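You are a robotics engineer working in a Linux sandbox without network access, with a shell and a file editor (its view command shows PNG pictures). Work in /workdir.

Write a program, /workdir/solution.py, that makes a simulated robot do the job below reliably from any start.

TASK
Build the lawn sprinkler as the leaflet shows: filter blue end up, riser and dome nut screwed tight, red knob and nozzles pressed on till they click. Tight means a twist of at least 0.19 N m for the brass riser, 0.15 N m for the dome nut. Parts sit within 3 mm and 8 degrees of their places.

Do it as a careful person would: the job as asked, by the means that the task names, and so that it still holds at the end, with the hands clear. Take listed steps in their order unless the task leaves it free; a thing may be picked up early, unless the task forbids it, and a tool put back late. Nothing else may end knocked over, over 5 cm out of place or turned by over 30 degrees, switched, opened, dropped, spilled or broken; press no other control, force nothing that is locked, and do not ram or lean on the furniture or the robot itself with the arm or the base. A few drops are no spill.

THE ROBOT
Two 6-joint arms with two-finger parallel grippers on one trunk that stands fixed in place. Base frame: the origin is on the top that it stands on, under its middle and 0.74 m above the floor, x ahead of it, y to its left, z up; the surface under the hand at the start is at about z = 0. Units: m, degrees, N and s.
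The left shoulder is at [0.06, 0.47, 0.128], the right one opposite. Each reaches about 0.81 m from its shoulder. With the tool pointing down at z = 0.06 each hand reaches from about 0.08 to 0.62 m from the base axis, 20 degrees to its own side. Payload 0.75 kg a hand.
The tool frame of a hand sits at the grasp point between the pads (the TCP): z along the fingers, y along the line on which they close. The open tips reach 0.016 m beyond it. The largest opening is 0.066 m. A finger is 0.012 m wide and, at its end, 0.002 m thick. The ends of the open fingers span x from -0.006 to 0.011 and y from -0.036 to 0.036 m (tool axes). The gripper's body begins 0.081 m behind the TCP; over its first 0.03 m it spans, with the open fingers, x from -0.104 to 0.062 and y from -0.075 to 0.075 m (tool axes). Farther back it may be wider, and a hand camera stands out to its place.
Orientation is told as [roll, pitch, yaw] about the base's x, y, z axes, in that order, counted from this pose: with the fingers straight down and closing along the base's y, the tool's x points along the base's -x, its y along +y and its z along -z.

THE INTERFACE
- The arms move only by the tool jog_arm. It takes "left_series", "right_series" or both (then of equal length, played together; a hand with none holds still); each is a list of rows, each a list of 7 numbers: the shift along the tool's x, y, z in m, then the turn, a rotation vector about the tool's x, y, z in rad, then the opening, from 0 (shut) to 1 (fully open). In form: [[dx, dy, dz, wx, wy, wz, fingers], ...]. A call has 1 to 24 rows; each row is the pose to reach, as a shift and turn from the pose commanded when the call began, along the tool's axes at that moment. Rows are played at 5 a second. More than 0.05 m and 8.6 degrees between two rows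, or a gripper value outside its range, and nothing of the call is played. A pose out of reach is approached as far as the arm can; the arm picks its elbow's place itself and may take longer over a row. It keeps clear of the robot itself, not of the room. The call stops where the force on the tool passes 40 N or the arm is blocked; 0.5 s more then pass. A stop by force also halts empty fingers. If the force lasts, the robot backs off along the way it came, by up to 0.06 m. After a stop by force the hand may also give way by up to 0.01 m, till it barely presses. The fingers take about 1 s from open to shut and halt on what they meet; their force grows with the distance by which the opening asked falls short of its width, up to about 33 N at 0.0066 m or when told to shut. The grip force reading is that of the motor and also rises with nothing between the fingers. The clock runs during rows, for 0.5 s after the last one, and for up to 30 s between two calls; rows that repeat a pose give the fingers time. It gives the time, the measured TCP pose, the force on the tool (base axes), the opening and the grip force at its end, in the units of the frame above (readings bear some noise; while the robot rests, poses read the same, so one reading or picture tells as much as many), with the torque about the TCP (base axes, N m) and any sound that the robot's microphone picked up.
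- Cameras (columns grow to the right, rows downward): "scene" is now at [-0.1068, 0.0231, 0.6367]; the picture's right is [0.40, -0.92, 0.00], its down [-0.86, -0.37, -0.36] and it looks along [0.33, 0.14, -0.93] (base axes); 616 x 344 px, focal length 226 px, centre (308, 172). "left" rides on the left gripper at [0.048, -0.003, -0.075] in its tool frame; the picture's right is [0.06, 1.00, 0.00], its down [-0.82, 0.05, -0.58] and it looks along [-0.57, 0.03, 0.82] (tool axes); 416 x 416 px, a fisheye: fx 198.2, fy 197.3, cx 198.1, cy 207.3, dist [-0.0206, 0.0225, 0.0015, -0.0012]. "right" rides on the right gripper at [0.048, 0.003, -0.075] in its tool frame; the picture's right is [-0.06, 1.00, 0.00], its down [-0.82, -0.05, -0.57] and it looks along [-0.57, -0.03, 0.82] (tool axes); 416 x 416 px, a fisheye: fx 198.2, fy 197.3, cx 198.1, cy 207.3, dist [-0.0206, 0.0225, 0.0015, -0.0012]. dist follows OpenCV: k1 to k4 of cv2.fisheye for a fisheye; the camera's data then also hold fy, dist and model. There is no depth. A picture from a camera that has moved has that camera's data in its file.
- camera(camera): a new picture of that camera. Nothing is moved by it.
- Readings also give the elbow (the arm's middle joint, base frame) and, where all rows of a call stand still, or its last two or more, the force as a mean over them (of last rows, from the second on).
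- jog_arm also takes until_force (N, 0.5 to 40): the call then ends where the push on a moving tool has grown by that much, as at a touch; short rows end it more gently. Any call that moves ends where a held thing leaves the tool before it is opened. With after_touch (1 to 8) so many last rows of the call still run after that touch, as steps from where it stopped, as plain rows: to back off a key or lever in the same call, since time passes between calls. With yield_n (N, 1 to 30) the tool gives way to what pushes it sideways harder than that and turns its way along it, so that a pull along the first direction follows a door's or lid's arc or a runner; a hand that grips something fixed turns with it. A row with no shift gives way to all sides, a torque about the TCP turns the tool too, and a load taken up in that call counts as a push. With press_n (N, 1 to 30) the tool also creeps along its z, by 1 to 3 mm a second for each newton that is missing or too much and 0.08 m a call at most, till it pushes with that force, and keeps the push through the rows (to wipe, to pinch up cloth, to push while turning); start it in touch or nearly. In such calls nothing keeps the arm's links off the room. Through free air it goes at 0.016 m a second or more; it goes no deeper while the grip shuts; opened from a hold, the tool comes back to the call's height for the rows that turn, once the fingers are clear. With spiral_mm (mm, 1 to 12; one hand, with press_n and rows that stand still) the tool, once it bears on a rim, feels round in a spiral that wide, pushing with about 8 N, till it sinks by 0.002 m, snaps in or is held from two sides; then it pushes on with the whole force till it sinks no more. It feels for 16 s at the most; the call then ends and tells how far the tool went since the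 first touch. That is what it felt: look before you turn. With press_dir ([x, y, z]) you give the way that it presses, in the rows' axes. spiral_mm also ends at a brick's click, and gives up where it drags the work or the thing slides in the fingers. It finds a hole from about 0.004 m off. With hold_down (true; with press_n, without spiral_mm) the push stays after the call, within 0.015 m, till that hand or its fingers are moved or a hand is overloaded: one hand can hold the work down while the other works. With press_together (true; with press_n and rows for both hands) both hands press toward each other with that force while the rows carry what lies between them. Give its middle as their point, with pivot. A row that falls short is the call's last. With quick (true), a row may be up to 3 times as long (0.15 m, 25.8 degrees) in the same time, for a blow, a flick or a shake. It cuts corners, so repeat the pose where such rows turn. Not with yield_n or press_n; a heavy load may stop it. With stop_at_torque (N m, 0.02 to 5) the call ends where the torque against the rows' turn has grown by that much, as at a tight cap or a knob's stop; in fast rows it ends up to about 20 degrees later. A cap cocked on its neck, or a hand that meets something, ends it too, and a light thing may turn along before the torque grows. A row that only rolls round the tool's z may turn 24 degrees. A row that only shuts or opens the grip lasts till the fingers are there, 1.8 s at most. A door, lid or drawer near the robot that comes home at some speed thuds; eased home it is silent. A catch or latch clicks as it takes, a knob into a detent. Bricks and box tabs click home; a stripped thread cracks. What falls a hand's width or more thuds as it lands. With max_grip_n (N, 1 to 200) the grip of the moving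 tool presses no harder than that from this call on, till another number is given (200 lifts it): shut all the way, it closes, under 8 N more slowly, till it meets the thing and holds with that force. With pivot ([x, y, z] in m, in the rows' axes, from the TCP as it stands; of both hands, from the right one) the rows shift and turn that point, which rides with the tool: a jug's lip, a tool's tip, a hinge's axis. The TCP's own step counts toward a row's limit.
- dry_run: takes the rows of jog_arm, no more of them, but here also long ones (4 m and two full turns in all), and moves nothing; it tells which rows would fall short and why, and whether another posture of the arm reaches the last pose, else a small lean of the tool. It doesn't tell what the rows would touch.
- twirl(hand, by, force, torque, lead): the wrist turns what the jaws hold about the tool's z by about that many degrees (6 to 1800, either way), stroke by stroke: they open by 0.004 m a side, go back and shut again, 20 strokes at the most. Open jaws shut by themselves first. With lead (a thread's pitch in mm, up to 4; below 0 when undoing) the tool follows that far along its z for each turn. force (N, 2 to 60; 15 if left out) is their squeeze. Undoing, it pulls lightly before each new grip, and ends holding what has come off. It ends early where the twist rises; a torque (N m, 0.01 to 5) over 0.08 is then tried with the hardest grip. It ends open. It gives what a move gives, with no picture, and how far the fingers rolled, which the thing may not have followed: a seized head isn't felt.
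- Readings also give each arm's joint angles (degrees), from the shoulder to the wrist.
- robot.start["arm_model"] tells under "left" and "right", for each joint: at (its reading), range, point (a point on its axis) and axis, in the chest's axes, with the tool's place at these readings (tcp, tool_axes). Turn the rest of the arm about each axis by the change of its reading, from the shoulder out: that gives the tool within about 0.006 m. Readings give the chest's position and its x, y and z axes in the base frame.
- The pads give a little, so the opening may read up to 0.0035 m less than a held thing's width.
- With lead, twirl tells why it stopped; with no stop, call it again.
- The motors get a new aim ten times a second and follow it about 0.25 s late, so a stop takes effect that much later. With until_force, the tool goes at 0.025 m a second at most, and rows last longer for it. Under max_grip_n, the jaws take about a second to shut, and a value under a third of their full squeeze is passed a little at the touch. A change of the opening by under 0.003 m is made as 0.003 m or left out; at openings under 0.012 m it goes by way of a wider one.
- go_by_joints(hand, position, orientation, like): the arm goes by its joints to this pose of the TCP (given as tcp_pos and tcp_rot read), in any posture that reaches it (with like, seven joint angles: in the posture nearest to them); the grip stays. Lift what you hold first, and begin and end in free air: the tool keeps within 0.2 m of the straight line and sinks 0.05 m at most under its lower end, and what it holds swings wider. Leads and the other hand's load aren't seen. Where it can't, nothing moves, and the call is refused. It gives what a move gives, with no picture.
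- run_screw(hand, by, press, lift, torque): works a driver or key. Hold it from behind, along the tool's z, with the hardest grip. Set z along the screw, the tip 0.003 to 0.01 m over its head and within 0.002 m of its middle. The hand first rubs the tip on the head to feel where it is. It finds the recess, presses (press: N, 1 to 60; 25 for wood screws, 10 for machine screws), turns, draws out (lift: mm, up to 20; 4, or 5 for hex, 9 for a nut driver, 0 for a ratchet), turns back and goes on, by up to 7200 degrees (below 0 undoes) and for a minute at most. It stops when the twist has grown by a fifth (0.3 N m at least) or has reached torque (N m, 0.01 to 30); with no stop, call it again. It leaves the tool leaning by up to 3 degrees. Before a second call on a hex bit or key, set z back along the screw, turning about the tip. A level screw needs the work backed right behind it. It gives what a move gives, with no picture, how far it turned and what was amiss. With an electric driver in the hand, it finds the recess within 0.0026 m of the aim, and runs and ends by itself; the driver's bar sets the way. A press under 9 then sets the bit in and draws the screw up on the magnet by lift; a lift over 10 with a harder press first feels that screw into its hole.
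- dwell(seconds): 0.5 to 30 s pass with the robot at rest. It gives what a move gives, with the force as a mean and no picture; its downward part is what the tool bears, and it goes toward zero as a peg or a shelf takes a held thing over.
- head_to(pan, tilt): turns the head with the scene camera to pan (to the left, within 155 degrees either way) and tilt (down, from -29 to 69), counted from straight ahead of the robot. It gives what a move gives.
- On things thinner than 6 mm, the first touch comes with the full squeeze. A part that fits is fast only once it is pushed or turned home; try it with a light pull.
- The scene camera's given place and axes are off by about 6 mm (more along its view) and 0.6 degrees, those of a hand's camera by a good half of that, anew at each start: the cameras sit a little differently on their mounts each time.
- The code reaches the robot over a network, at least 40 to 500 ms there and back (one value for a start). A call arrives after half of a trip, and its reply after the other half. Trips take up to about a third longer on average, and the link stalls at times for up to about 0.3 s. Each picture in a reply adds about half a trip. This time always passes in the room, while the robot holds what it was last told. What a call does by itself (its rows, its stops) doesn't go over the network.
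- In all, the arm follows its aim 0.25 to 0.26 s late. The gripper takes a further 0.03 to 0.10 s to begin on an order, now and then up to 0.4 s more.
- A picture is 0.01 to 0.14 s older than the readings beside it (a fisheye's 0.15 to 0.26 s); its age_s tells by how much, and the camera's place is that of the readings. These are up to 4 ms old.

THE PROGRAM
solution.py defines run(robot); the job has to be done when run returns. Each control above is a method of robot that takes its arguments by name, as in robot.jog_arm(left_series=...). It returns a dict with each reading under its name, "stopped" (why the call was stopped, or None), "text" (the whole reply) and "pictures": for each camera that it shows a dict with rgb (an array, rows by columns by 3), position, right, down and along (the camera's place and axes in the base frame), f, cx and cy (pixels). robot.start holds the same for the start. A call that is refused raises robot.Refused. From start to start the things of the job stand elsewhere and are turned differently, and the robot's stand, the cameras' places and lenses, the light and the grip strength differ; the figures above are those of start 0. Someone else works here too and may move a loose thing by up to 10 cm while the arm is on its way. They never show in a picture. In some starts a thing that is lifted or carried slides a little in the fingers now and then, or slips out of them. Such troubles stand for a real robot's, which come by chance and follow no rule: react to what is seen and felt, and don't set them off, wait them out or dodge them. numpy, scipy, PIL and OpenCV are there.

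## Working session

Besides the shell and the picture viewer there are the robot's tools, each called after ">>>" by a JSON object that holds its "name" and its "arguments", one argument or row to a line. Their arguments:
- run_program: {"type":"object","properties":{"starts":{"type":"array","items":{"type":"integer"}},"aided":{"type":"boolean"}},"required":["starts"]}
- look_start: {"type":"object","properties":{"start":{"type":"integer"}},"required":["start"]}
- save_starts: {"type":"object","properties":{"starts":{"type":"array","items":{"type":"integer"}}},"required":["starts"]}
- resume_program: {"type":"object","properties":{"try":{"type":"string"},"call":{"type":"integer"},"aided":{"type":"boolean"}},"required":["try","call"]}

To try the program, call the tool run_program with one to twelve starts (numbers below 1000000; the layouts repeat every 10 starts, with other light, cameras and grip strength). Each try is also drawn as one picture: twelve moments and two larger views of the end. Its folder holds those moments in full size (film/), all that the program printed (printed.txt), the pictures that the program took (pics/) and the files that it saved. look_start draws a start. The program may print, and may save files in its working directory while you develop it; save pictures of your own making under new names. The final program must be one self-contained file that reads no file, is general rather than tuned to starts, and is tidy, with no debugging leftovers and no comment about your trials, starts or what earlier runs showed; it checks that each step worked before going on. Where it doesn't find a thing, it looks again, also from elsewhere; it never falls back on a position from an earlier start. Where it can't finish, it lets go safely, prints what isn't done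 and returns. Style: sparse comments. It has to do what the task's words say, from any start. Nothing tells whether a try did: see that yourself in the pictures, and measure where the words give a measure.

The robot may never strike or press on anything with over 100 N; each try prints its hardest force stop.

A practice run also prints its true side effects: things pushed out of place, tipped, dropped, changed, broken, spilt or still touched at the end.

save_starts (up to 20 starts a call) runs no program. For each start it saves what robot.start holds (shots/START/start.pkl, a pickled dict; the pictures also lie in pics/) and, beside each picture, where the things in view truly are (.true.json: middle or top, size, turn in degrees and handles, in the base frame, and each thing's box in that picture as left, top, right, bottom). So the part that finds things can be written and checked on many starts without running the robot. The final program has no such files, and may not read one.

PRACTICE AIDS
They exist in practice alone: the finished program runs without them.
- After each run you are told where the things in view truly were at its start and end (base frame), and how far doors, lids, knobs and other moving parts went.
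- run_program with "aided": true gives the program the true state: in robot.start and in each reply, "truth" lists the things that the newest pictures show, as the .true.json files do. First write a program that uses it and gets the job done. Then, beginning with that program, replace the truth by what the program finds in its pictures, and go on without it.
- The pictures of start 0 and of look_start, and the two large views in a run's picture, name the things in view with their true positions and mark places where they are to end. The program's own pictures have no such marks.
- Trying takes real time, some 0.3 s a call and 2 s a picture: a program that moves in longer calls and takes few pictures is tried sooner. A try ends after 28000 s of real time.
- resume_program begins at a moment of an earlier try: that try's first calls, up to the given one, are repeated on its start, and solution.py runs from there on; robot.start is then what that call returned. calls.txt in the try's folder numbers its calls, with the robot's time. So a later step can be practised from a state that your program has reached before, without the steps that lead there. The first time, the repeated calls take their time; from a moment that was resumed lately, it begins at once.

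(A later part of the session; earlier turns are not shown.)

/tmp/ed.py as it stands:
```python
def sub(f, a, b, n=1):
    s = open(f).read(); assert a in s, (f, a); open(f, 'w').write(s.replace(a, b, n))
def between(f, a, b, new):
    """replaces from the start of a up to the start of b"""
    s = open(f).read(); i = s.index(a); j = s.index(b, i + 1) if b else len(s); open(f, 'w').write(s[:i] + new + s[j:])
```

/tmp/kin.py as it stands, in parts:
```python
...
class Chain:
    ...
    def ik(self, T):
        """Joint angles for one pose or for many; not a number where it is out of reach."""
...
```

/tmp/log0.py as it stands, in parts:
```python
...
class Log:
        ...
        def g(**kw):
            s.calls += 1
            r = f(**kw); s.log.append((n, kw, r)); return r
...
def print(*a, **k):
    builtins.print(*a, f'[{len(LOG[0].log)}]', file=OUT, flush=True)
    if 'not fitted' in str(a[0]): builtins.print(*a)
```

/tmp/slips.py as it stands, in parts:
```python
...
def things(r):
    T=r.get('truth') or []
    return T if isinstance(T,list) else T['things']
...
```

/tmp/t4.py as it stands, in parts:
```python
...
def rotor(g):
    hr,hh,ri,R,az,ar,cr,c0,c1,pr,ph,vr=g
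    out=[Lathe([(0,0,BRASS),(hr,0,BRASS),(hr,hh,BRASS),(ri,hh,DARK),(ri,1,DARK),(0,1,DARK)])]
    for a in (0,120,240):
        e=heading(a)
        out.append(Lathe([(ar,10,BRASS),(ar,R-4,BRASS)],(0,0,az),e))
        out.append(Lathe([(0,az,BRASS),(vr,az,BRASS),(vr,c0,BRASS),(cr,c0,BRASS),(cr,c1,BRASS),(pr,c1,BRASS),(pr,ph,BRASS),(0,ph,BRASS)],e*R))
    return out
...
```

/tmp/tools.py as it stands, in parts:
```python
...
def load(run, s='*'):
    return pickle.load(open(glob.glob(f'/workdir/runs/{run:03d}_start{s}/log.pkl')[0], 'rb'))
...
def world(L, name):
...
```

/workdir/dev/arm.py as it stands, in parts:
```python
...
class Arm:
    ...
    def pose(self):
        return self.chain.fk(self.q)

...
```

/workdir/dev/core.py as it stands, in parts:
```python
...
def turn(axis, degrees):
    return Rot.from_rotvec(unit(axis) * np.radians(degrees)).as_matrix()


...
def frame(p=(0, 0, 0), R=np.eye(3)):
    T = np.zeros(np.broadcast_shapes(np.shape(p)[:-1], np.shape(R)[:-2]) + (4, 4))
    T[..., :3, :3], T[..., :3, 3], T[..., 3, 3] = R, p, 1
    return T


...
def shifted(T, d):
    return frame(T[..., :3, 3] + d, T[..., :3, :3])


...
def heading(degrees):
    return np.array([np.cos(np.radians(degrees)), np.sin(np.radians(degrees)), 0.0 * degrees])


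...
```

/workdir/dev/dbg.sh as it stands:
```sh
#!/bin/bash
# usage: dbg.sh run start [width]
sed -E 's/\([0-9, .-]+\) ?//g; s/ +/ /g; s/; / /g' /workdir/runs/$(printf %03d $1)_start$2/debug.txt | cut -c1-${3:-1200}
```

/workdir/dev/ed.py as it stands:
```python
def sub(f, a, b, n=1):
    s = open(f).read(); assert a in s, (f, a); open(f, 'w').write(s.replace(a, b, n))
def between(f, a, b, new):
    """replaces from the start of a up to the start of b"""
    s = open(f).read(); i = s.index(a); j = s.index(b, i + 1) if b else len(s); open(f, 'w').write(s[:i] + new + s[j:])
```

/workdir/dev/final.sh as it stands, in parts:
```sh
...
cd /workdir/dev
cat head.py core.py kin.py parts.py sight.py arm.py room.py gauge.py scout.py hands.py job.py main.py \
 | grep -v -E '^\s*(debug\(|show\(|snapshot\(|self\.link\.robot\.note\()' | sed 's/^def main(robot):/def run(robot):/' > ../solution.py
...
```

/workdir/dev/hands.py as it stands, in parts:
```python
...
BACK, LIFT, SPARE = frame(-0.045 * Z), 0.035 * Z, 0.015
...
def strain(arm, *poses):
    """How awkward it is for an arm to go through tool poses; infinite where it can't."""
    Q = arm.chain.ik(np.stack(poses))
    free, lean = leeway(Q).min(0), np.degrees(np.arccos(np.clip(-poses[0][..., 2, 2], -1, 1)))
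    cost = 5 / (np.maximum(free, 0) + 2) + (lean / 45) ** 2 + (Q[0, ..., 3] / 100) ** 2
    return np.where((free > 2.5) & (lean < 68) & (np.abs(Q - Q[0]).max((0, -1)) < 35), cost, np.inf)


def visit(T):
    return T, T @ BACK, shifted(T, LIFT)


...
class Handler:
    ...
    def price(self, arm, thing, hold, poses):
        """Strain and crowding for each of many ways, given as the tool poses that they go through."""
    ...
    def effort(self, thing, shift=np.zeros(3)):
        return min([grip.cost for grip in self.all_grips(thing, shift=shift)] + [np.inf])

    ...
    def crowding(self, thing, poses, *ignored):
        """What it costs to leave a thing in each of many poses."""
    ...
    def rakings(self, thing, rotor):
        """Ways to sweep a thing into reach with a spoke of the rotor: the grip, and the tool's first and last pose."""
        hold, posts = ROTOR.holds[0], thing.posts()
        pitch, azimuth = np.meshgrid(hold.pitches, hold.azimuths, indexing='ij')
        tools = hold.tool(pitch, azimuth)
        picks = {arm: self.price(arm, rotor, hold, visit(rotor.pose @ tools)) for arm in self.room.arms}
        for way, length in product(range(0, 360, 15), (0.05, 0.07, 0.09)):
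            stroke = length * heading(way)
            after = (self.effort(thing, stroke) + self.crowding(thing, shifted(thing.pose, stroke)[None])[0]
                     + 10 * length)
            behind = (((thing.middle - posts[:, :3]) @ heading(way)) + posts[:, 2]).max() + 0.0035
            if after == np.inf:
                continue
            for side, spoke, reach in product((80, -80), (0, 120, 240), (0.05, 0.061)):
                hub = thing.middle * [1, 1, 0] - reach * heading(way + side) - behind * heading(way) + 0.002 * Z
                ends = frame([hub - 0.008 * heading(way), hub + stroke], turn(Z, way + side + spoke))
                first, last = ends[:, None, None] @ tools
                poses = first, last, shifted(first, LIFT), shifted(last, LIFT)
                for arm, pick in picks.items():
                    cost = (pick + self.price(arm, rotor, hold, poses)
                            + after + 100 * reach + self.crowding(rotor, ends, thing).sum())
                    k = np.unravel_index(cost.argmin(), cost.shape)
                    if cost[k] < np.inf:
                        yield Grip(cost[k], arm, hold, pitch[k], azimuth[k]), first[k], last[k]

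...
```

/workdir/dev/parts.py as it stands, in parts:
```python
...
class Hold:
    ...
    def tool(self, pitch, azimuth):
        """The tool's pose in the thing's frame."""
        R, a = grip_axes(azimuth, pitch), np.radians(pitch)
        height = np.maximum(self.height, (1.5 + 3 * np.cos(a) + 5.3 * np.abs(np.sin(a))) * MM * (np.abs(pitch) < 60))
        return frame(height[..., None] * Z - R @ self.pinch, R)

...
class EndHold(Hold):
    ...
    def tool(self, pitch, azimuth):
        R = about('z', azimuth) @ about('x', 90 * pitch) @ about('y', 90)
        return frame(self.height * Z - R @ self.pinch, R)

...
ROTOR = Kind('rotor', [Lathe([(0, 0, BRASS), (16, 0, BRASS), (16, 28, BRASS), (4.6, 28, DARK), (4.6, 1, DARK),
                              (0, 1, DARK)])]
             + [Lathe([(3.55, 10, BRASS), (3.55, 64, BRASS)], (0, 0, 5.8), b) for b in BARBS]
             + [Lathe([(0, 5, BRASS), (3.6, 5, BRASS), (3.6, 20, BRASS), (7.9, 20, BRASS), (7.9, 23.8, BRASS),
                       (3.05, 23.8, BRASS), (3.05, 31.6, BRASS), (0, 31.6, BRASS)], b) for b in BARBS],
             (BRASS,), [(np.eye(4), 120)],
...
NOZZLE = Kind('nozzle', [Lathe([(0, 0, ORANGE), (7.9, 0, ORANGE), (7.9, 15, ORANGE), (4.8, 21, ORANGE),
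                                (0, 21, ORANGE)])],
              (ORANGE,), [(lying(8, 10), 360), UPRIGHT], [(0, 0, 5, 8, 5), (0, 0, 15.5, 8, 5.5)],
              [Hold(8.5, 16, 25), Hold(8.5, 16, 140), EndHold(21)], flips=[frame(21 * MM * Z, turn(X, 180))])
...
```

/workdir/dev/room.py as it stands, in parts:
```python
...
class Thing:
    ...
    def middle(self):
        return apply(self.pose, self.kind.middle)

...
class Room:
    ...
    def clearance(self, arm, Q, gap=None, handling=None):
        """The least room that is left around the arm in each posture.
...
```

```bash
cd /workdir/dev; export PYTHONPATH=$PYTHONPATH:.; cat > /tmp/t.py <<'EOF'
from tools import *
import time
L = load(44, '59'); room, job = world(L, 'surveyed'); H = job.hands
thing = max([t for t in room.things if t.kind is NOZZLE], key=lambda t: t.middle[0]); rotor = room.things[1]
n2 = [t for t in room.things if t.kind is NOZZLE and 0.58 < t.middle[0] < 0.63][0]; n2.pose = shifted(n2.pose, np.array([0.28,0.18,0.008]) - n2.middle)
hold, posts = ROTOR.holds[0], thing.posts()
pitch, azimuth = np.meshgrid(hold.pitches, hold.azimuths, indexing='ij'); tools = hold.tool(pitch, azimuth)
arm = room.arms[0]; pick = H.price(arm, rotor, hold, visit(rotor.pose @ tools))
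print('pick finite', [(p, int(np.isfinite(r).sum()), round(r.min(),1)) for p, r in zip(hold.pitches, pick)])
res = []
for way in range(180, 271, 15):
  for length in (0.03, 0.05, 0.07, 0.09, 0.11):
    stroke = length * heading(way); behind = (((thing.middle - posts[:, :3]) @ heading(way)) + posts[:, 2]).max() + 0.0035
    row = []
    for side in (60, 70, 80, 95, 110):
      best = (np.inf, np.inf, -99)
      for spoke, reach in product((0, 120, 240), (0.061,)):
        hub = thing.middle * [1, 1, 0] - reach * heading(way + side) - behind * heading(way) + 0.002 * Z
        ends = frame([hub - 0.008 * heading(way), hub + stroke], turn(Z, way + side + spoke))
        first, last = ends[:, None, None] @ tools
        s = strain(arm, first, last, shifted(first, LIFT), shifted(last, LIFT)); ok = np.isfinite(s + pick)
        if ok.any():
            c = [room.clearance(arm, arm.chain.ik(T[ok]), hold.width + SPARE, rotor) for T in (first, last)]
            m = np.minimum(*c); k = m.argmax()
            if m[k]*1000 > best[2]: best = (c[0][k]*1000, c[1][k]*1000, m[k]*1000)
      row.append(f'{best[0]:5.0f}/{best[1]:4.0f}')
    print(way, length, *row, round(H.effort(thing, stroke), 1))
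EOF
python3 /tmp/t.py
```

```text
pick finite [(np.float64(0.0), 32, np.float64(0.4)), (np.float64(5.0), 32, np.float64(0.4)), (np.float64(-5.0), 33, np.float64(0.4)), (np.float64(10.0), 32, np.float64(0.4)), (np.float64(-10.0), 34, np.float64(0.4)), (np.float64(17.0), 32, np.float64(0.5)), (np.float64(-17.0), 31, np.float64(0.5)), (np.float64(25.0), 32, np.float64(0.8)), (np.float64(-25.0), 30, np.float64(0.8)), (np.float64(35.0), 27, np.float64(1.1)), (np.float64(-35.0), 28, np.float64(1.1)), (np.float64(40.0), 26, np.float64(1.3)), (np.float64(-40.0), 21, np.float64(1.3)), (np.float64(45.0), 20, np.float64(1.6)), (np.float64(-45.0), 19, np.float64(1.6)), (np.float64(55.0), 15, np.float64(2.2)), (np.float64(-55.0), 0, np.float64(inf))]
180 0.03   -34/ -26   -26/ -15   -20/  -9   -17/ -13   -12/   5 inf
180 0.05   -34/ -18   -26/  -4   -20/   2   -17/   6   -13/  -8 inf
180 0.07   inf/ inf   -26/   7   -20/   6   -17/  -2   -13/  -2 inf
180 0.09   inf/ inf   inf/ inf   -32/  -4   -17/ -10   -13/  10 8.3
180 0.11   inf/ inf   inf/ inf   inf/ inf   inf/ inf   -23/ -17 3.7
195 0.03   -19/ -10   -15/  -3   -14/ -13   -10/   3    -8/   6 inf
195 0.05   -24/  -9   -19/  -2   -15/ -13   -10/   9    -8/  11 inf
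195 0.07   -24/   1   -19/   7   -15/ -13   -12/  -8   -10/   3 inf
195 0.09   -24/   6   -19/  -3   -17/   9   -13/   8   -10/   5 inf
195 0.11   -32/ -16   -29/   8   -19/ -10   -16/   3   -10/  14 2.8
210 0.03   -14/ -10   -11/  -3    -7/   0    -4/   4     1/   6 inf
210 0.05   -14/ -13   -11/   0    -9/   5    -4/   8    -4/   8 inf
210 0.07   -14/ -13   -12/   5    -9/   2    -4/  11    -4/  12 inf
210 0.09   -16/ -13   -15/   2   -11/   5    -8/  -1    -4/   9 7.4
210 0.11   -16/ -12   -15/   5   -11/   8    -8/  13    -6/   9 2.6
225 0.03    -5/  -2    -1/   1     1/   3     5/   7     2/   5 inf
225 0.05    -5/  -1    -4/  -2    -0/   4     0/   4     2/   5 inf
225 0.07    -5/  -1    -4/  -1    -0/   4     0/   4     2/   5 inf
225 0.09    -7/  -4    -4/  -1    -0/   5     0/   5    -2/  -2 2.6
225 0.11    -7/  -4    -4/  -1    -2/  -0     0/   5    -2/   2 6.6
240 0.03     3/   4     6/   5     8/   6     6/   3     0/  -2 inf
240 0.05     3/   2     5/  -0     6/   0     6/   1     0/  -4 inf
240 0.07     4/  -4     5/  -3    -1/  -2     6/  -1     0/  -6 inf
240 0.09     4/  -6    -4/  -4    -1/  -4     5/  -7     0/  -9 2.9
240 0.11    -8/  -7    -4/  -6    -1/  -6     5/ -10     0/ -11 2.2
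255 0.03     7/   3     9/   3     7/   2     4/  -4     2/  -7 inf
255 0.05     7/  -2     9/  -2     7/  -3     4/  -8     2/ -12 inf
255 0.07     7/  -6     9/  -6     7/  -8     4/ -13     2/ -17 inf
255 0.09     7/ -11     9/ -11     7/ -13     4/ -18   -17/ -25 8.1
255 0.11     7/ -16     9/ -16    -1/ -22     4/ -24   -18/ -25 2.6
270 0.03     8/  -2     6/  -3     7/  -5     4/  -8    -4/ -18 inf
270 0.05     8/  -8     6/ -10     7/ -12     4/ -16    -4/ -25 inf
270 0.07     8/ -15     6/ -17     7/ -20     4/ -23   -17/ -25 inf
270 0.09     8/ -23     6/ -24    -4/ -25    -5/ -25    -5/ -27 inf
270 0.11     1/ -25    -1/ -30     7/ -29   -13/ -29   inf/ inf inf
```

```bash
cd /workdir/dev; export PYTHONPATH=$PYTHONPATH:.; cat > /tmp/e.py <<'EOF'
from ed import sub
sub('hands.py', "product(range(0, 360, 15), (0.05, 0.07, 0.09)):", "product(np.arange(0, 360, 7.5), (0.05, 0.07, 0.09, 0.11)):")
sub('hands.py', "product((80, -80), (0, 120, 240), (0.05, 0.061)):", "product((80, -80, 95, -95), (0, 120, 240), (0.05, 0.061)):")
sub('hands.py', """                first, last = ends[:, None, None] @ tools
                poses = first, last, shifted(first, LIFT), shifted(last, LIFT)
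                for arm, pick in picks.items():
                    cost = (pick + self.price(arm, rotor, hold, poses)
                            + after + 100 * reach + self.crowding(rotor, ends, thing).sum())
""", """                first, last = ends[:, None, None] @ tools
                poses = first, last, shifted(first, LIFT), shifted(last, LIFT)
                risk = after + 100 * reach + abs(side) / 10 + self.crowding(rotor, ends, thing).sum()
                for arm, pick in picks.items() if risk < np.inf else ():
                    cost = pick + self.price(arm, rotor, hold, poses) + risk
""")
EOF
python3 /tmp/e.py; cat > /tmp/t.py <<'EOF'
from tools import *
import time
rng = np.random.default_rng(1)
for k in range(12):
    L = load(44, '59') if k == 0 else load(43, '49')
    room, job = world(L, 'surveyed'); H = job.hands
    thing = max([t for t in room.things if t.kind is NOZZLE], key=lambda t: t.middle[0]); rotor = room.things[1]
    n2 = [t for t in room.things if t.kind is NOZZLE and 0.58 < t.middle[0] < 0.63][0]; n2.pose = shifted(n2.pose, np.array([0.28,0.18,0.008]) - n2.middle)
    if k > 1:
        thing.pose = shifted(thing.pose, np.r_[rng.normal(size=2) * 0.003, 0]); room.leaflet = shifted(room.leaflet, np.r_[rng.normal(size=2) * 0.004, 0])
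    if k > 5: room.things[0].pose = shifted(room.things[0].pose, 0.08 * heading(rng.uniform(-40, 60)))
    t0 = time.time(); R = sorted(H.rakings(thing, rotor), key=lambda w: w[0].cost)
    print(k, (room.things[0].pose[:2,3]*1000).round(), len(R), round(time.time() - t0), [(round(g.cost, 1), int(g.pitch), ((b-a)[:2,3]*1000).round(), (a[:2,3]*1000).round()) for g, a, b in R[:1]], flush=True)
EOF
python3 /tmp/t.py
```

```text
0 [440. 145.] 11 8 [(np.float64(25.6), 45, array([-60., -78.]), array([639., 154.]))]
1 [380. 102.] 25 10 [(np.float64(22.8), 45, array([-60., -78.]), array([637., 156.]))]
2 [380. 102.] 46 10 [(np.float64(21.5), 40, array([-60., -78.]), array([638., 157.]))]
3 [380. 102.] 13 10 [(np.float64(26.7), 45, array([-60., -78.]), array([640., 157.]))]
4 [380. 102.] 13 10 [(np.float64(24.6), 45, array([-60., -78.]), array([638., 157.]))]
5 [380. 102.] 14 10 [(np.float64(25.1), 45, array([-60., -78.]), array([635., 155.]))]
6 [445. 148.] 13 8 [(np.float64(24.7), 45, array([-60., -78.]), array([637., 155.]))]
7 [447. 145.] 39 8 [(np.float64(21.1), 45, array([-60., -78.]), array([642., 149.]))]
8 [450.  64.] 0 7 []
9 [445.  55.] 0 7 []
10 [436. 159.] 17 8 [(np.float64(23.9), 45, array([-60., -78.]), array([635., 151.]))]
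11 [458. 117.] 0 7 []
```

```bash
cd /workdir/dev; ./dbg.sh 44 58 900 | sed -n 2,8p; echo; ./dbg.sh 44 61 400 | sed -n 1,5p
```

```text
take filter r -35 2.0 set [28. -4.] up take filter l -5 0.7 gate [ 0.1 -0.5] left [-0.3 -0.2 -0.6]  rise 0.2 0.86 the filter is in place [514]
take riser r -90 0.5 set [ 23. -25.]  take riser r 55 1.3 set [28. -4.] up take riser l 0 0.8 gate [ 0.3 -0.1] the left arm was held up: stopped in row 2 (left hand): the force on the tool passed its limit at 40 N (the readings are from after the stop) the commanded pose is now the measured one [704]
set [28. 28.] up take riser l 0 0.4 gate [ 0.1 -0.6] left [ 0.6 -1.3 22.8] felt [ 1.4 -2.5 22.7] gate [-0.2 -0.1] left [ 0.2 -0.3 22.1] felt [ 1.7 -2. 22.3] gate [-0.9 1.6] left [ 0.6 -1.2 21.7] felt [ 2.3 -3.5 22.3] gate [ 0.6 -0.2] left [ 0.4 -0.4 22.2] felt [ 1.7 -2.4 22.6] gate [-0. -0.1] left [ 0.6 -0.9 21.8] felt [ 1.8 -2.7 22. ] gate [-0.2 -0.4] left [ 0.5 0.1 21.2] felt [ 0.9 0.2 21.6] the riser does not go on [1080]
set [17. 21.] up take riser l 0 1.0 gate [ 0.3 -0.3] left [ 0.6 -1.4 11.8] felt [3.9 0.7 5.9] 114:0.13 111:0.22 109:0.18 107:0.15 105:0.20 103:0.26 102:0.22 100:0.22 99:0.22 97:0.21 95:0.23 93:0.24 92:0.23 91:0.21 89:0.25 87:0.21 86:0.25 85:0.29 84:0.33 82:0.25 81:0.29 80:0.27 79:0.20 78:0.30 76:0.25 r 69 5.7 45:0.13 43:0.24 41:0.19 39:0.22 38:0.21 36:0.28 35:0.28 34:0.31 33:0.30 32:0.31 31:0.26 30:0.29 29:0.29 28:0.28 27:0.25 25:0.28 25:0.24 23:0.24 21:0.27 21:0.26 19:0.25 18:0.29 17:0.27 16:0.28 15:0.24 r 119 6.2 53:0.18 51:0.13 48:0.19 46:0.21 44:0.19 42:0.20 41:0.23 39:0.21 37:0.21 35:0.24 34:0.26 33:0.21 31:0.24 30:0.24 28:0.25 27:0.23 25:0.25 24:0.21 22:0.21 21:0.21 18:0.22 17:0.21 15:0.22 13:0.24 12:0.24 r 121 5.5 r 284 5.1 -42:0.31 -43:0.25 -44:0.28 -45:0.22 -47:0.25 -48:0.32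 -49:0.26 -50:0.24 -52:0.22 -54:0.28 -54:0.29 -56:0.29 -56:0.26 -58:0.28 -59:0.27 -60:0.29 -61:0.28 -62:0.
take bush r -17 1.2 set [28. -4.] up take bush l -5 1.2 gate [ 0.1 -0.2] left [-0. -1.1 1.5]  rise 0.2 0.48 the bush is in place [1605]
take rotor l -35 1.7 set [14. 21.] up take rotor l -10 0.8 gate [ 0. -0.1] left [ 0.2 -0. -0.4]  rise -0.6 0.75 the rotor is in place [1789]
take bush r -25 1.4 set [28. -4.] up take bush l -10 1.2 gate [ 0.3 -0. ] left [0.1 0.1 0.4]  rise 2.7 1.02 the bush is in place [1953]

left [-0.01 -0.13 -0.16 0.81 0.33 1.75] [360.89 107.42] 133.8 right [-0.01 0.24 0.27 1.27 0.01 2.11] [356.12 111.99] 134.1 take red knob r 0 0.7 the red knob is not where it was [230]
take red knob r 0 0.7 set [31. -0.] up take red knob l -5 0.8 gate [ 0.3 -0.1] left [ 0.3 -0.5 8. ] felt [ 0.5 -0.2 0.2] 9 36.0 0 13 35.7 0 17 35.5 0 21 34.5 1  the red knob is in place [372]
take filter r -25 0.8 gate [-0.7 -0.2] left [ 0.1 0.4 12.6] the right arm cannot reach [465]
set [ 24. -25.] up take filter r -25 0.7 gate [-0.1 -0.2] left [ 0.4 1.2 11.6]  rise -1.5 0.81 the filter is in place [606]
take riser l 110 4.6 set [39. 24.]  take riser l -40 2.3 set [42. 28.] up take riser l 0 0.4 gate [ 0.2 -0.1] left [0.3 0.1 6.4] r 174 6.0 r 299 2.7 r 300 2.0 r 299 1.0 89:0.29 89:0.34 88:0.29 87:0.37  rise -0.9 0.72 the riser is in place [883]
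```

```bash
cd /workdir/dev; export PYTHONPATH=$PYTHONPATH:.; cat trace.py; ./dbg.sh 44 58 5000 | sed -n 5p | cut -c800-3000; python3 trace.py 44 58 655 710 left riser | cut -c1-200
```

```text
"""usage: trace.py run start first last hand [thing] -> arm calls"""
from tools import *
import sys
def tr(r,name):
    T=r.get('truth')
    if not T: return ''
    T=T if isinstance(T,list) else T['things']
    return [(*np.round(np.array(t['centre'])*1000).astype(int).tolist(),int(t['yaw']),t['tilt']) for t in T if name in t['name']]
L=load(int(sys.argv[1]),sys.argv[2]); h=sys.argv[5]; a=arms_of(L)[h]; name=sys.argv[6] if len(sys.argv)>6 else '@'
for i in range(int(sys.argv[3]),int(sys.argv[4])):
    n,kw,r=L[i]
    if n=='note':
        if kw['tag']=='creep': print('     miss',(kw['miss']*1000).round(1),round(kw['strain']*1000,1))
        elif kw['tag']=='inhand': print('    inhand',np.round(kw['quality'],2),[((kw[k][:3,3]*1000).round(1),kw[k][:3,2].round(2)) for k in ('was','wide','near')])
        elif 'quality' in kw: print('    ',kw['tag'],kw.get('kind',''),round(kw['quality'],2),(kw['pose'][:3,3]*1000).round(1))
    elif n=='camera': print(i,n,kw['camera'],tr(r,name))
    else:
        a.link.reading=r; print(i,n[:3],len(kw.get(h+'_series',[])),a.q.round().astype(int),(a.pose[:3,3]*1000).round(1),r[h+'_wrist_force'],round(a.gap*1000,1),(r['stopped'] or '')[25:70])
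0.26 -50:0.24 -52:0.22 -54:0.28 -54:0.29 -56:0.29 -56:0.26 -58:0.28 -59:0.27 -60:0.29 -61:0.28 -62:0.19 -64:0.28 -65:0.24 -67:0.21 -68:0.21 -70:0.16 -72:0.16 -75:0.09 r 219 5.5 r 259 3.1 131:0.33 130:0.43  rise -0.5 0.6 the riser is in place [1429]
655 jog 2 [55 13 99  0 67 25] [296.9 139.5  91.9] [0.5, -1.0, -0.3] 31.6 
     miss [-0.1  0.5 -1.4] 1.7
657 jog 2 [55 13 99  0 67 25] [297.2 139.1  91.5] [0.0, -0.6, -0.5] 31.6 
     miss [-0.5  0.9 -0.9] 2.5
659 jog 2 [55 14 99  0 66 25] [297.5 138.4  89.7] [-0.3, -0.2, -1.1] 31.6 
     miss [-0.8  1.6  0.9] 1.1
661 jog 5 [54 13 97  0 70 24] [296.4 139.9  99.9] [-0.1, -0.7, -4.5] 31.6 
662 jog 2 [54 13 97  0 69 24] [297.4 138.7 100.5] [2.9, -4.1, -1.7] 31.6 
     miss [-0.4  1.  -9.9] 1.2
664 jog 2 [54 13 98  0 69 24] [297.6 139.   99.7] [1.7, -4.6, -2.4] 31.6 
     miss [-0.7  0.9 -9.1] 1.2
666 jog 2 [54 13 98  0 68 24] [297.4 139.1  98.2] [2.6, -3.8, -2.1] 31.6 
     miss [-0.5  0.8 -7.6] 0.5
668 jog 2 [54 13 98  0 68 24] [297.5 139.1  98.1] [2.3, -3.7, -2.1] 31.6 
     miss [-0.6  0.8 -7.5] 1.7
670 jog 2 [54 13 98  0 68 24] [297.6 139.   97.8] [2.4, -3.1, -1.8] 31.6 
     miss [-0.7  1.  -7.2] 2.6
672 jog 2 [54 13 98  0 68 24] [297.  139.7  95.9] [1.5, -3.2, -2.3] 31.6 
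     miss [-0.2  0.3 -5.3] 1.1
674 jog 2 [54 13 99  0 67 24] [297.3 139.5  94.5] [2.2, -3.0, -1.1] 31.6 
     miss [-0.5  0.6 -4. ] 0.8
676 jog 2 [54 13 99  0 67 24] [297.1 140.1  93.4] [2.2, -1.6, -1.0] 31.6 
     miss [-0.4  0.  -2.9] 0.6
678 jog 2 [54 13 99  0 67 24] [297.1 139.5  92.7] [1.6, -2.0, -1.4] 31.6 
     miss [-0.4  0.7 -2.2] 0.9
680 jog 2 [54 13 99  0 66 24] [296.9 140.1  91.4] [0.9, -2.5, -1.4] 31.6 
     miss [-0.1  0.1 -0.9] 0.6
682 jog 2 [54 13 99  0 66 24] [297.  140.1  90.9] [0.8, -1.6, -0.9] 31.6 
     miss [-0.3  0.1 -0.3] 1.1
684 jog 2 [ 54  13 100   0  66  24] [296.5 140.6  89.1] [1.0, -1.0, -1.1] 31.6 
     miss [  0.1  -0.3 -23. ] 0.0
686 jog 2 [ 54  13 100   0  65  24] [296.7 140.3  87.9] [0.5, -1.6, -1.0] 31.6 
     miss [ -0.1   0.  -21.8] 0.0
688 jog 2 [ 54  13 100   0  65  24] [296.2 140.8  86.3] [1.0, -1.2, -0.3] 31.6 
     miss [  0.4  -0.5 -20.2] 0.0
690 jog 2 [ 54  13 100   0  65  24] [296.5 140.3  86.1] [0.1, -0.5, -0.2] 31.6 
     miss [  0.    0.1 -20. ] 1.3
692 jog 2 [ 54  13 101   0  64  24] [296.5 140.6  84.6] [-0.3, -0.4, -0.7] 31.6 
     miss [  0.   -0.1 -18.5] 1.0
694 jog 2 [ 54  13 101   0  64  24] [296.8 140.4  82.8] [1.4, 0.1, -0.1] 31.6 
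     miss [ -0.3  -0.  -16.7] 1.0
696 jog 2 [ 54  14 101   0  64  24] [296.9 140.1  80.6] [0.5, 0.4, -0.4] 31.6 
     miss [ -0.4   0.3 -14.5] 1.2
698 jog 2 [ 54  14 101   0  63  24] [297.4 139.4  77. ] [-0.1, 0.1, -1.0] 31.6 
     miss [ -0.9   1.  -10.9] 0.2
700 jog 2 [ 54  14 102   0  63  25] [296.9 140.4  75.1] [0.3, -0.6, 0.5] 31.6 
     miss [-0.4  0.1 -9. ] 1.0
702 jog 2 [ 54  14 102   0  62  25] [297.2 140.6  74.7] [1.1, -3.1, -0.3] 31.6 nd): the force on the tool passed its limit a
703 go_ 0 [ 54  14 102   0  62  24] [297.1 140.6  74.8] [1.5, -2.3, -5.7] 31.6 
704 jog 8 [55 12 98  0 68 24] [296.  141.1 106.9] [0.5, -0.9, -4.9] 31.6 
705 jog 7 [ 48  -8 121  10  45   4] [291.5 181.  130.6] [3.1, -3.7, -1.6] 31.6 
706 camera left [(286, 184, 152, 110, 23)]
     spot foot 0.83 [298.  139.6  -0.2]
     spot foot 0.48 [298.  139.5  -0.2]
     spot foot 0.83 [298.  139.6  -0.2]
```

```bash
cd /workdir/dev; export PYTHONPATH=$PYTHONPATH:.; cat > /tmp/t.py <<'EOF'
from tools import *
L = load(44, '58')
def tr(r):
    T = r.get('truth')
    if not T: return ''
    T = T if isinstance(T, list) else T['things']
    return [(t['name'].split()[-1], *np.round(np.array(t['centre'])*1000).astype(int).tolist(), int(t['yaw']), t['tilt']) for t in T if any(n in t['name'] for n in ('riser', 'filter', 'foot'))]
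for i in range(600, 1200):
    n, kw, r = L[i]
    if n == 'camera': print(i, kw['camera'][0], tr(r))
    elif n == 'note' and kw['tag'] == 'inhand': print('    inhand', np.round(kw['quality'],2), [((kw[k][:3,3]*1000).round(1), kw[k][:3,2].round(2)) for k in ('was','wide','near')])
    elif n == 'note' and kw['tag'] == 'mark': print('    mark', round(kw['quality'],2), kw['count'], (kw['pose'][:3,3]*1000).round(1), (kw['was'][:3,3]*1000).round(1))
EOF
python3 /tmp/t.py | cut -c1-220
```

```text
615 l [('foot', 291, 113, 23, -103, 0), ('filter', 295, 133, 40, -15, 0), ('riser', 269, -43, 57, -29, 0)]
619 l [('foot', 291, 113, 23, -103, 0), ('filter', 295, 133, 40, -15, 0), ('riser', 269, -43, 57, -29, 0)]
634 l [('foot', 291, 113, 23, -103, 0), ('filter', 295, 133, 40, -15, 0), ('riser', 319, 120, 126, 119, 1)]
    inhand [0.56 0.61] [(array([-0.3,  0. , 35.5]), array([ 0.,  0., -1.])), (array([-9.7,  0.1, 34.4]), array([ 0.13,  0.  , -0.99])), (array([-1.6, -0.2, 32.6]), array([ 0.03,  0.  , -1.  ]))]
    mark 0.67 61 [298.3 138.7  45. ] [298.4 139.1  45.5]
706 l [('foot', 290, 113, 23, -103, 0), ('filter', 294, 134, 40, -15, 0), ('riser', 286, 184, 152, 110, 23)]
712 l [('foot', 290, 113, 23, -103, 0), ('filter', 294, 134, 40, -15, 0), ('riser', 383, 145, 134, -172, 40)]
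718 l [('foot', 290, 113, 23, -103, 0), ('filter', 294, 134, 40, -15, 0), ('riser', 277, 271, 84, 149, 5)]
    inhand [0.78 0.77] [(array([-1.6, -0.2, 32.6]), array([ 0.03,  0.  , -1.  ])), (array([-0.1, -0. , 37.4]), array([-0.02, -0.  , -1.  ])), (array([ 0., -0., 37.]), array([-0.02, -0.  , -1.  ]))]
742 l [('foot', 290, 113, 23, -103, 0), ('filter', 294, 134, 40, -15, 0), ('riser', 276, 269, 57, 149, 0)]
748 l [('foot', 290, 113, 23, -103, 0), ('filter', 294, 134, 40, -15, 0), ('riser', 276, 269, 57, 149, 0)]
755 l [('foot', 290, 113, 23, -103, 0), ('filter', 294, 134, 40, -15, 0), ('riser', 276, 269, 57, 149, 0)]
759 l [('foot', 290, 113, 23, -103, 0), ('filter', 294, 134, 40, -15, 0), ('riser', 276, 269, 57, 149, 0)]
771 l [('foot', 290, 113, 23, -103, 0), ('filter', 294, 134, 40, -15, 0), ('riser', 295, 163, 122, -121, 1)]
    inhand [0.59 0.58] [(array([ 0.6, -0. , 35.6]), array([ 0.,  0., -1.])), (array([-7. ,  0.3, 36.4]), array([ 0.12, -0.  , -0.99])), (array([-0.8, -0.1, 35.4]), array([ 0.04,  0.01, -1.  ]))]
    mark 0.98 61 [297.7 139.   45.3] [297.9 139.3  45.5]
807 l [('foot', 290, 113, 23, -103, 0), ('filter', 295, 133, 40, -14, 0), ('riser', 294, 160, 124, -122, 6)]
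    inhand [0.65 0.65] [(array([-7. ,  0.3, 36.4]), array([ 0.12, -0.  , -0.99])), (array([-7.9, -0. , 36.9]), array([ 0.13,  0.  , -0.99])), (array([-7.8, -0. , 36.7]), array([ 0.13,  0.  , -0.99]))]
    mark 0.75 59 [297.8 138.9  45.2] [297.9 139.2  45.5]
847 l [('foot', 290, 113, 23, -103, 0), ('filter', 295, 133, 40, -12, 0), ('riser', 295, 159, 124, -122, 6)]
    inhand [0.66 0.66] [(array([-7.8, -0. , 36.7]), array([ 0.13,  0.  , -0.99])), (array([-7.9,  0.1, 37.1]), array([ 0.13,  0.  , -0.99])), (array([-7.9,  0. , 37. ]), array([ 0.13,  0.  , -0.99]))]
    mark 0.71 58 [298.  138.9  45.1] [298.  139.1  45.5]
931 l [('foot', 290, 113, 23, -103, 0), ('filter', 295, 133, 40, -13, 0), ('riser', 295, 159, 123, -121, 6)]
    inhand [0.6 0.6] [(array([-7.9,  0. , 37. ]), array([ 0.13,  0.  , -0.99])), (array([-7.3,  0.2, 36.5]), array([ 0.13,  0.  , -0.99])), (array([-7.4,  0.1, 36.6]), array([ 0.13,  0.  , -0.99]))]
    mark 0.7 58 [298.  138.8  45.1] [298.1 139.1  45.5]
996 l [('foot', 290, 113, 23, -103, 0), ('filter', 295, 133, 40, -13, 0), ('riser', 295, 161, 125, -121, 7)]
    inhand [0.64 0.65] [(array([-7.4,  0.1, 36.6]), array([ 0.13,  0.  , -0.99])), (array([-7.8,  0.1, 36.9]), array([ 0.13,  0.  , -0.99])), (array([-7.8,  0.1, 36.8]), array([ 0.13,  0.  , -0.99]))]
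    mark 0.74 54 [298.1 138.7  45.3] [298.2 139.   45.5]
1038 l [('foot', 290, 113, 23, -103, 0), ('filter', 295, 133, 40, -13, 0), ('riser', 295, 160, 124, -121, 6)]
    inhand [0.66 0.66] [(array([-7.8,  0.1, 36.8]), array([ 0.13,  0.  , -0.99])), (array([-7.8,  0.1, 37. ]), array([ 0.13,  0.  , -0.99])), (array([-7.7,  0. , 36.9]), array([ 0.13,  0.  , -0.99]))]
    mark 0.75 58 [298.1 138.6  45.3] [298.2 138.9  45.5]
1082 l [('foot', 290, 113, 23, -103, 0), ('filter', 294, 133, 40, -16, 0), ('riser', 361, 171, 134, -100, 23)]
1088 l [('foot', 290, 113, 23, -103, 0), ('filter', 294, 133, 40, -16, 0), ('riser', 245, 176, 140, -159, 34)]
1095 l [('foot', 290, 113, 23, -103, 0), ('filter', 294, 133, 40, -16, 0), ('riser', 169, 204, 92, 29, 6)]
    inhand [0.62 0.64] [(array([-7.7,  0. , 36.9]), array([ 0.13,  0.  , -0.99])), (array([-7.6,  0.2, 37. ]), array([ 0.13,  0.  , -0.99])), (array([-7.7,  0.2, 37.1]), array([ 0.13,  0.  , -0.99]))]
1121 l [('foot', 290, 113, 23, -103, 0), ('filter', 294, 133, 40, -16, 0), ('riser', 171, 209, 57, 29, 0)]
1127 l [('foot', 290, 113, 23, -103, 0), ('filter', 294, 133, 40, -16, 0), ('riser', 171, 209, 57, 29, 0)]
1133 l [('foot', 290, 113, 23, -103, 0), ('filter', 294, 133, 40, -16, 0), ('riser', 171, 209, 57, 29, 0)]
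1137 l [('foot', 290, 113, 23, -103, 0), ('filter', 294, 133, 40, -16, 0), ('riser', 171, 209, 57, 29, 0)]
1154 l [('foot', 290, 113, 23, -103, 0), ('filter', 294, 133, 40, -16, 0), ('riser', 295, 161, 123, 179, 1)]
    inhand [0.57 0.65] [(array([-2.2, -0. , 34.4]), array([ 0.,  0., -1.])), (array([-11.8,   0.3,  36.4]), array([ 0.14, -0.01, -0.99])), (array([-3.2, -0.1, 34.3]), array([ 0.04, -0.  , -1.  ]))]
    mark 0.61 60 [298.1 138.8  45. ] [298.4 138.9  45.5]
```

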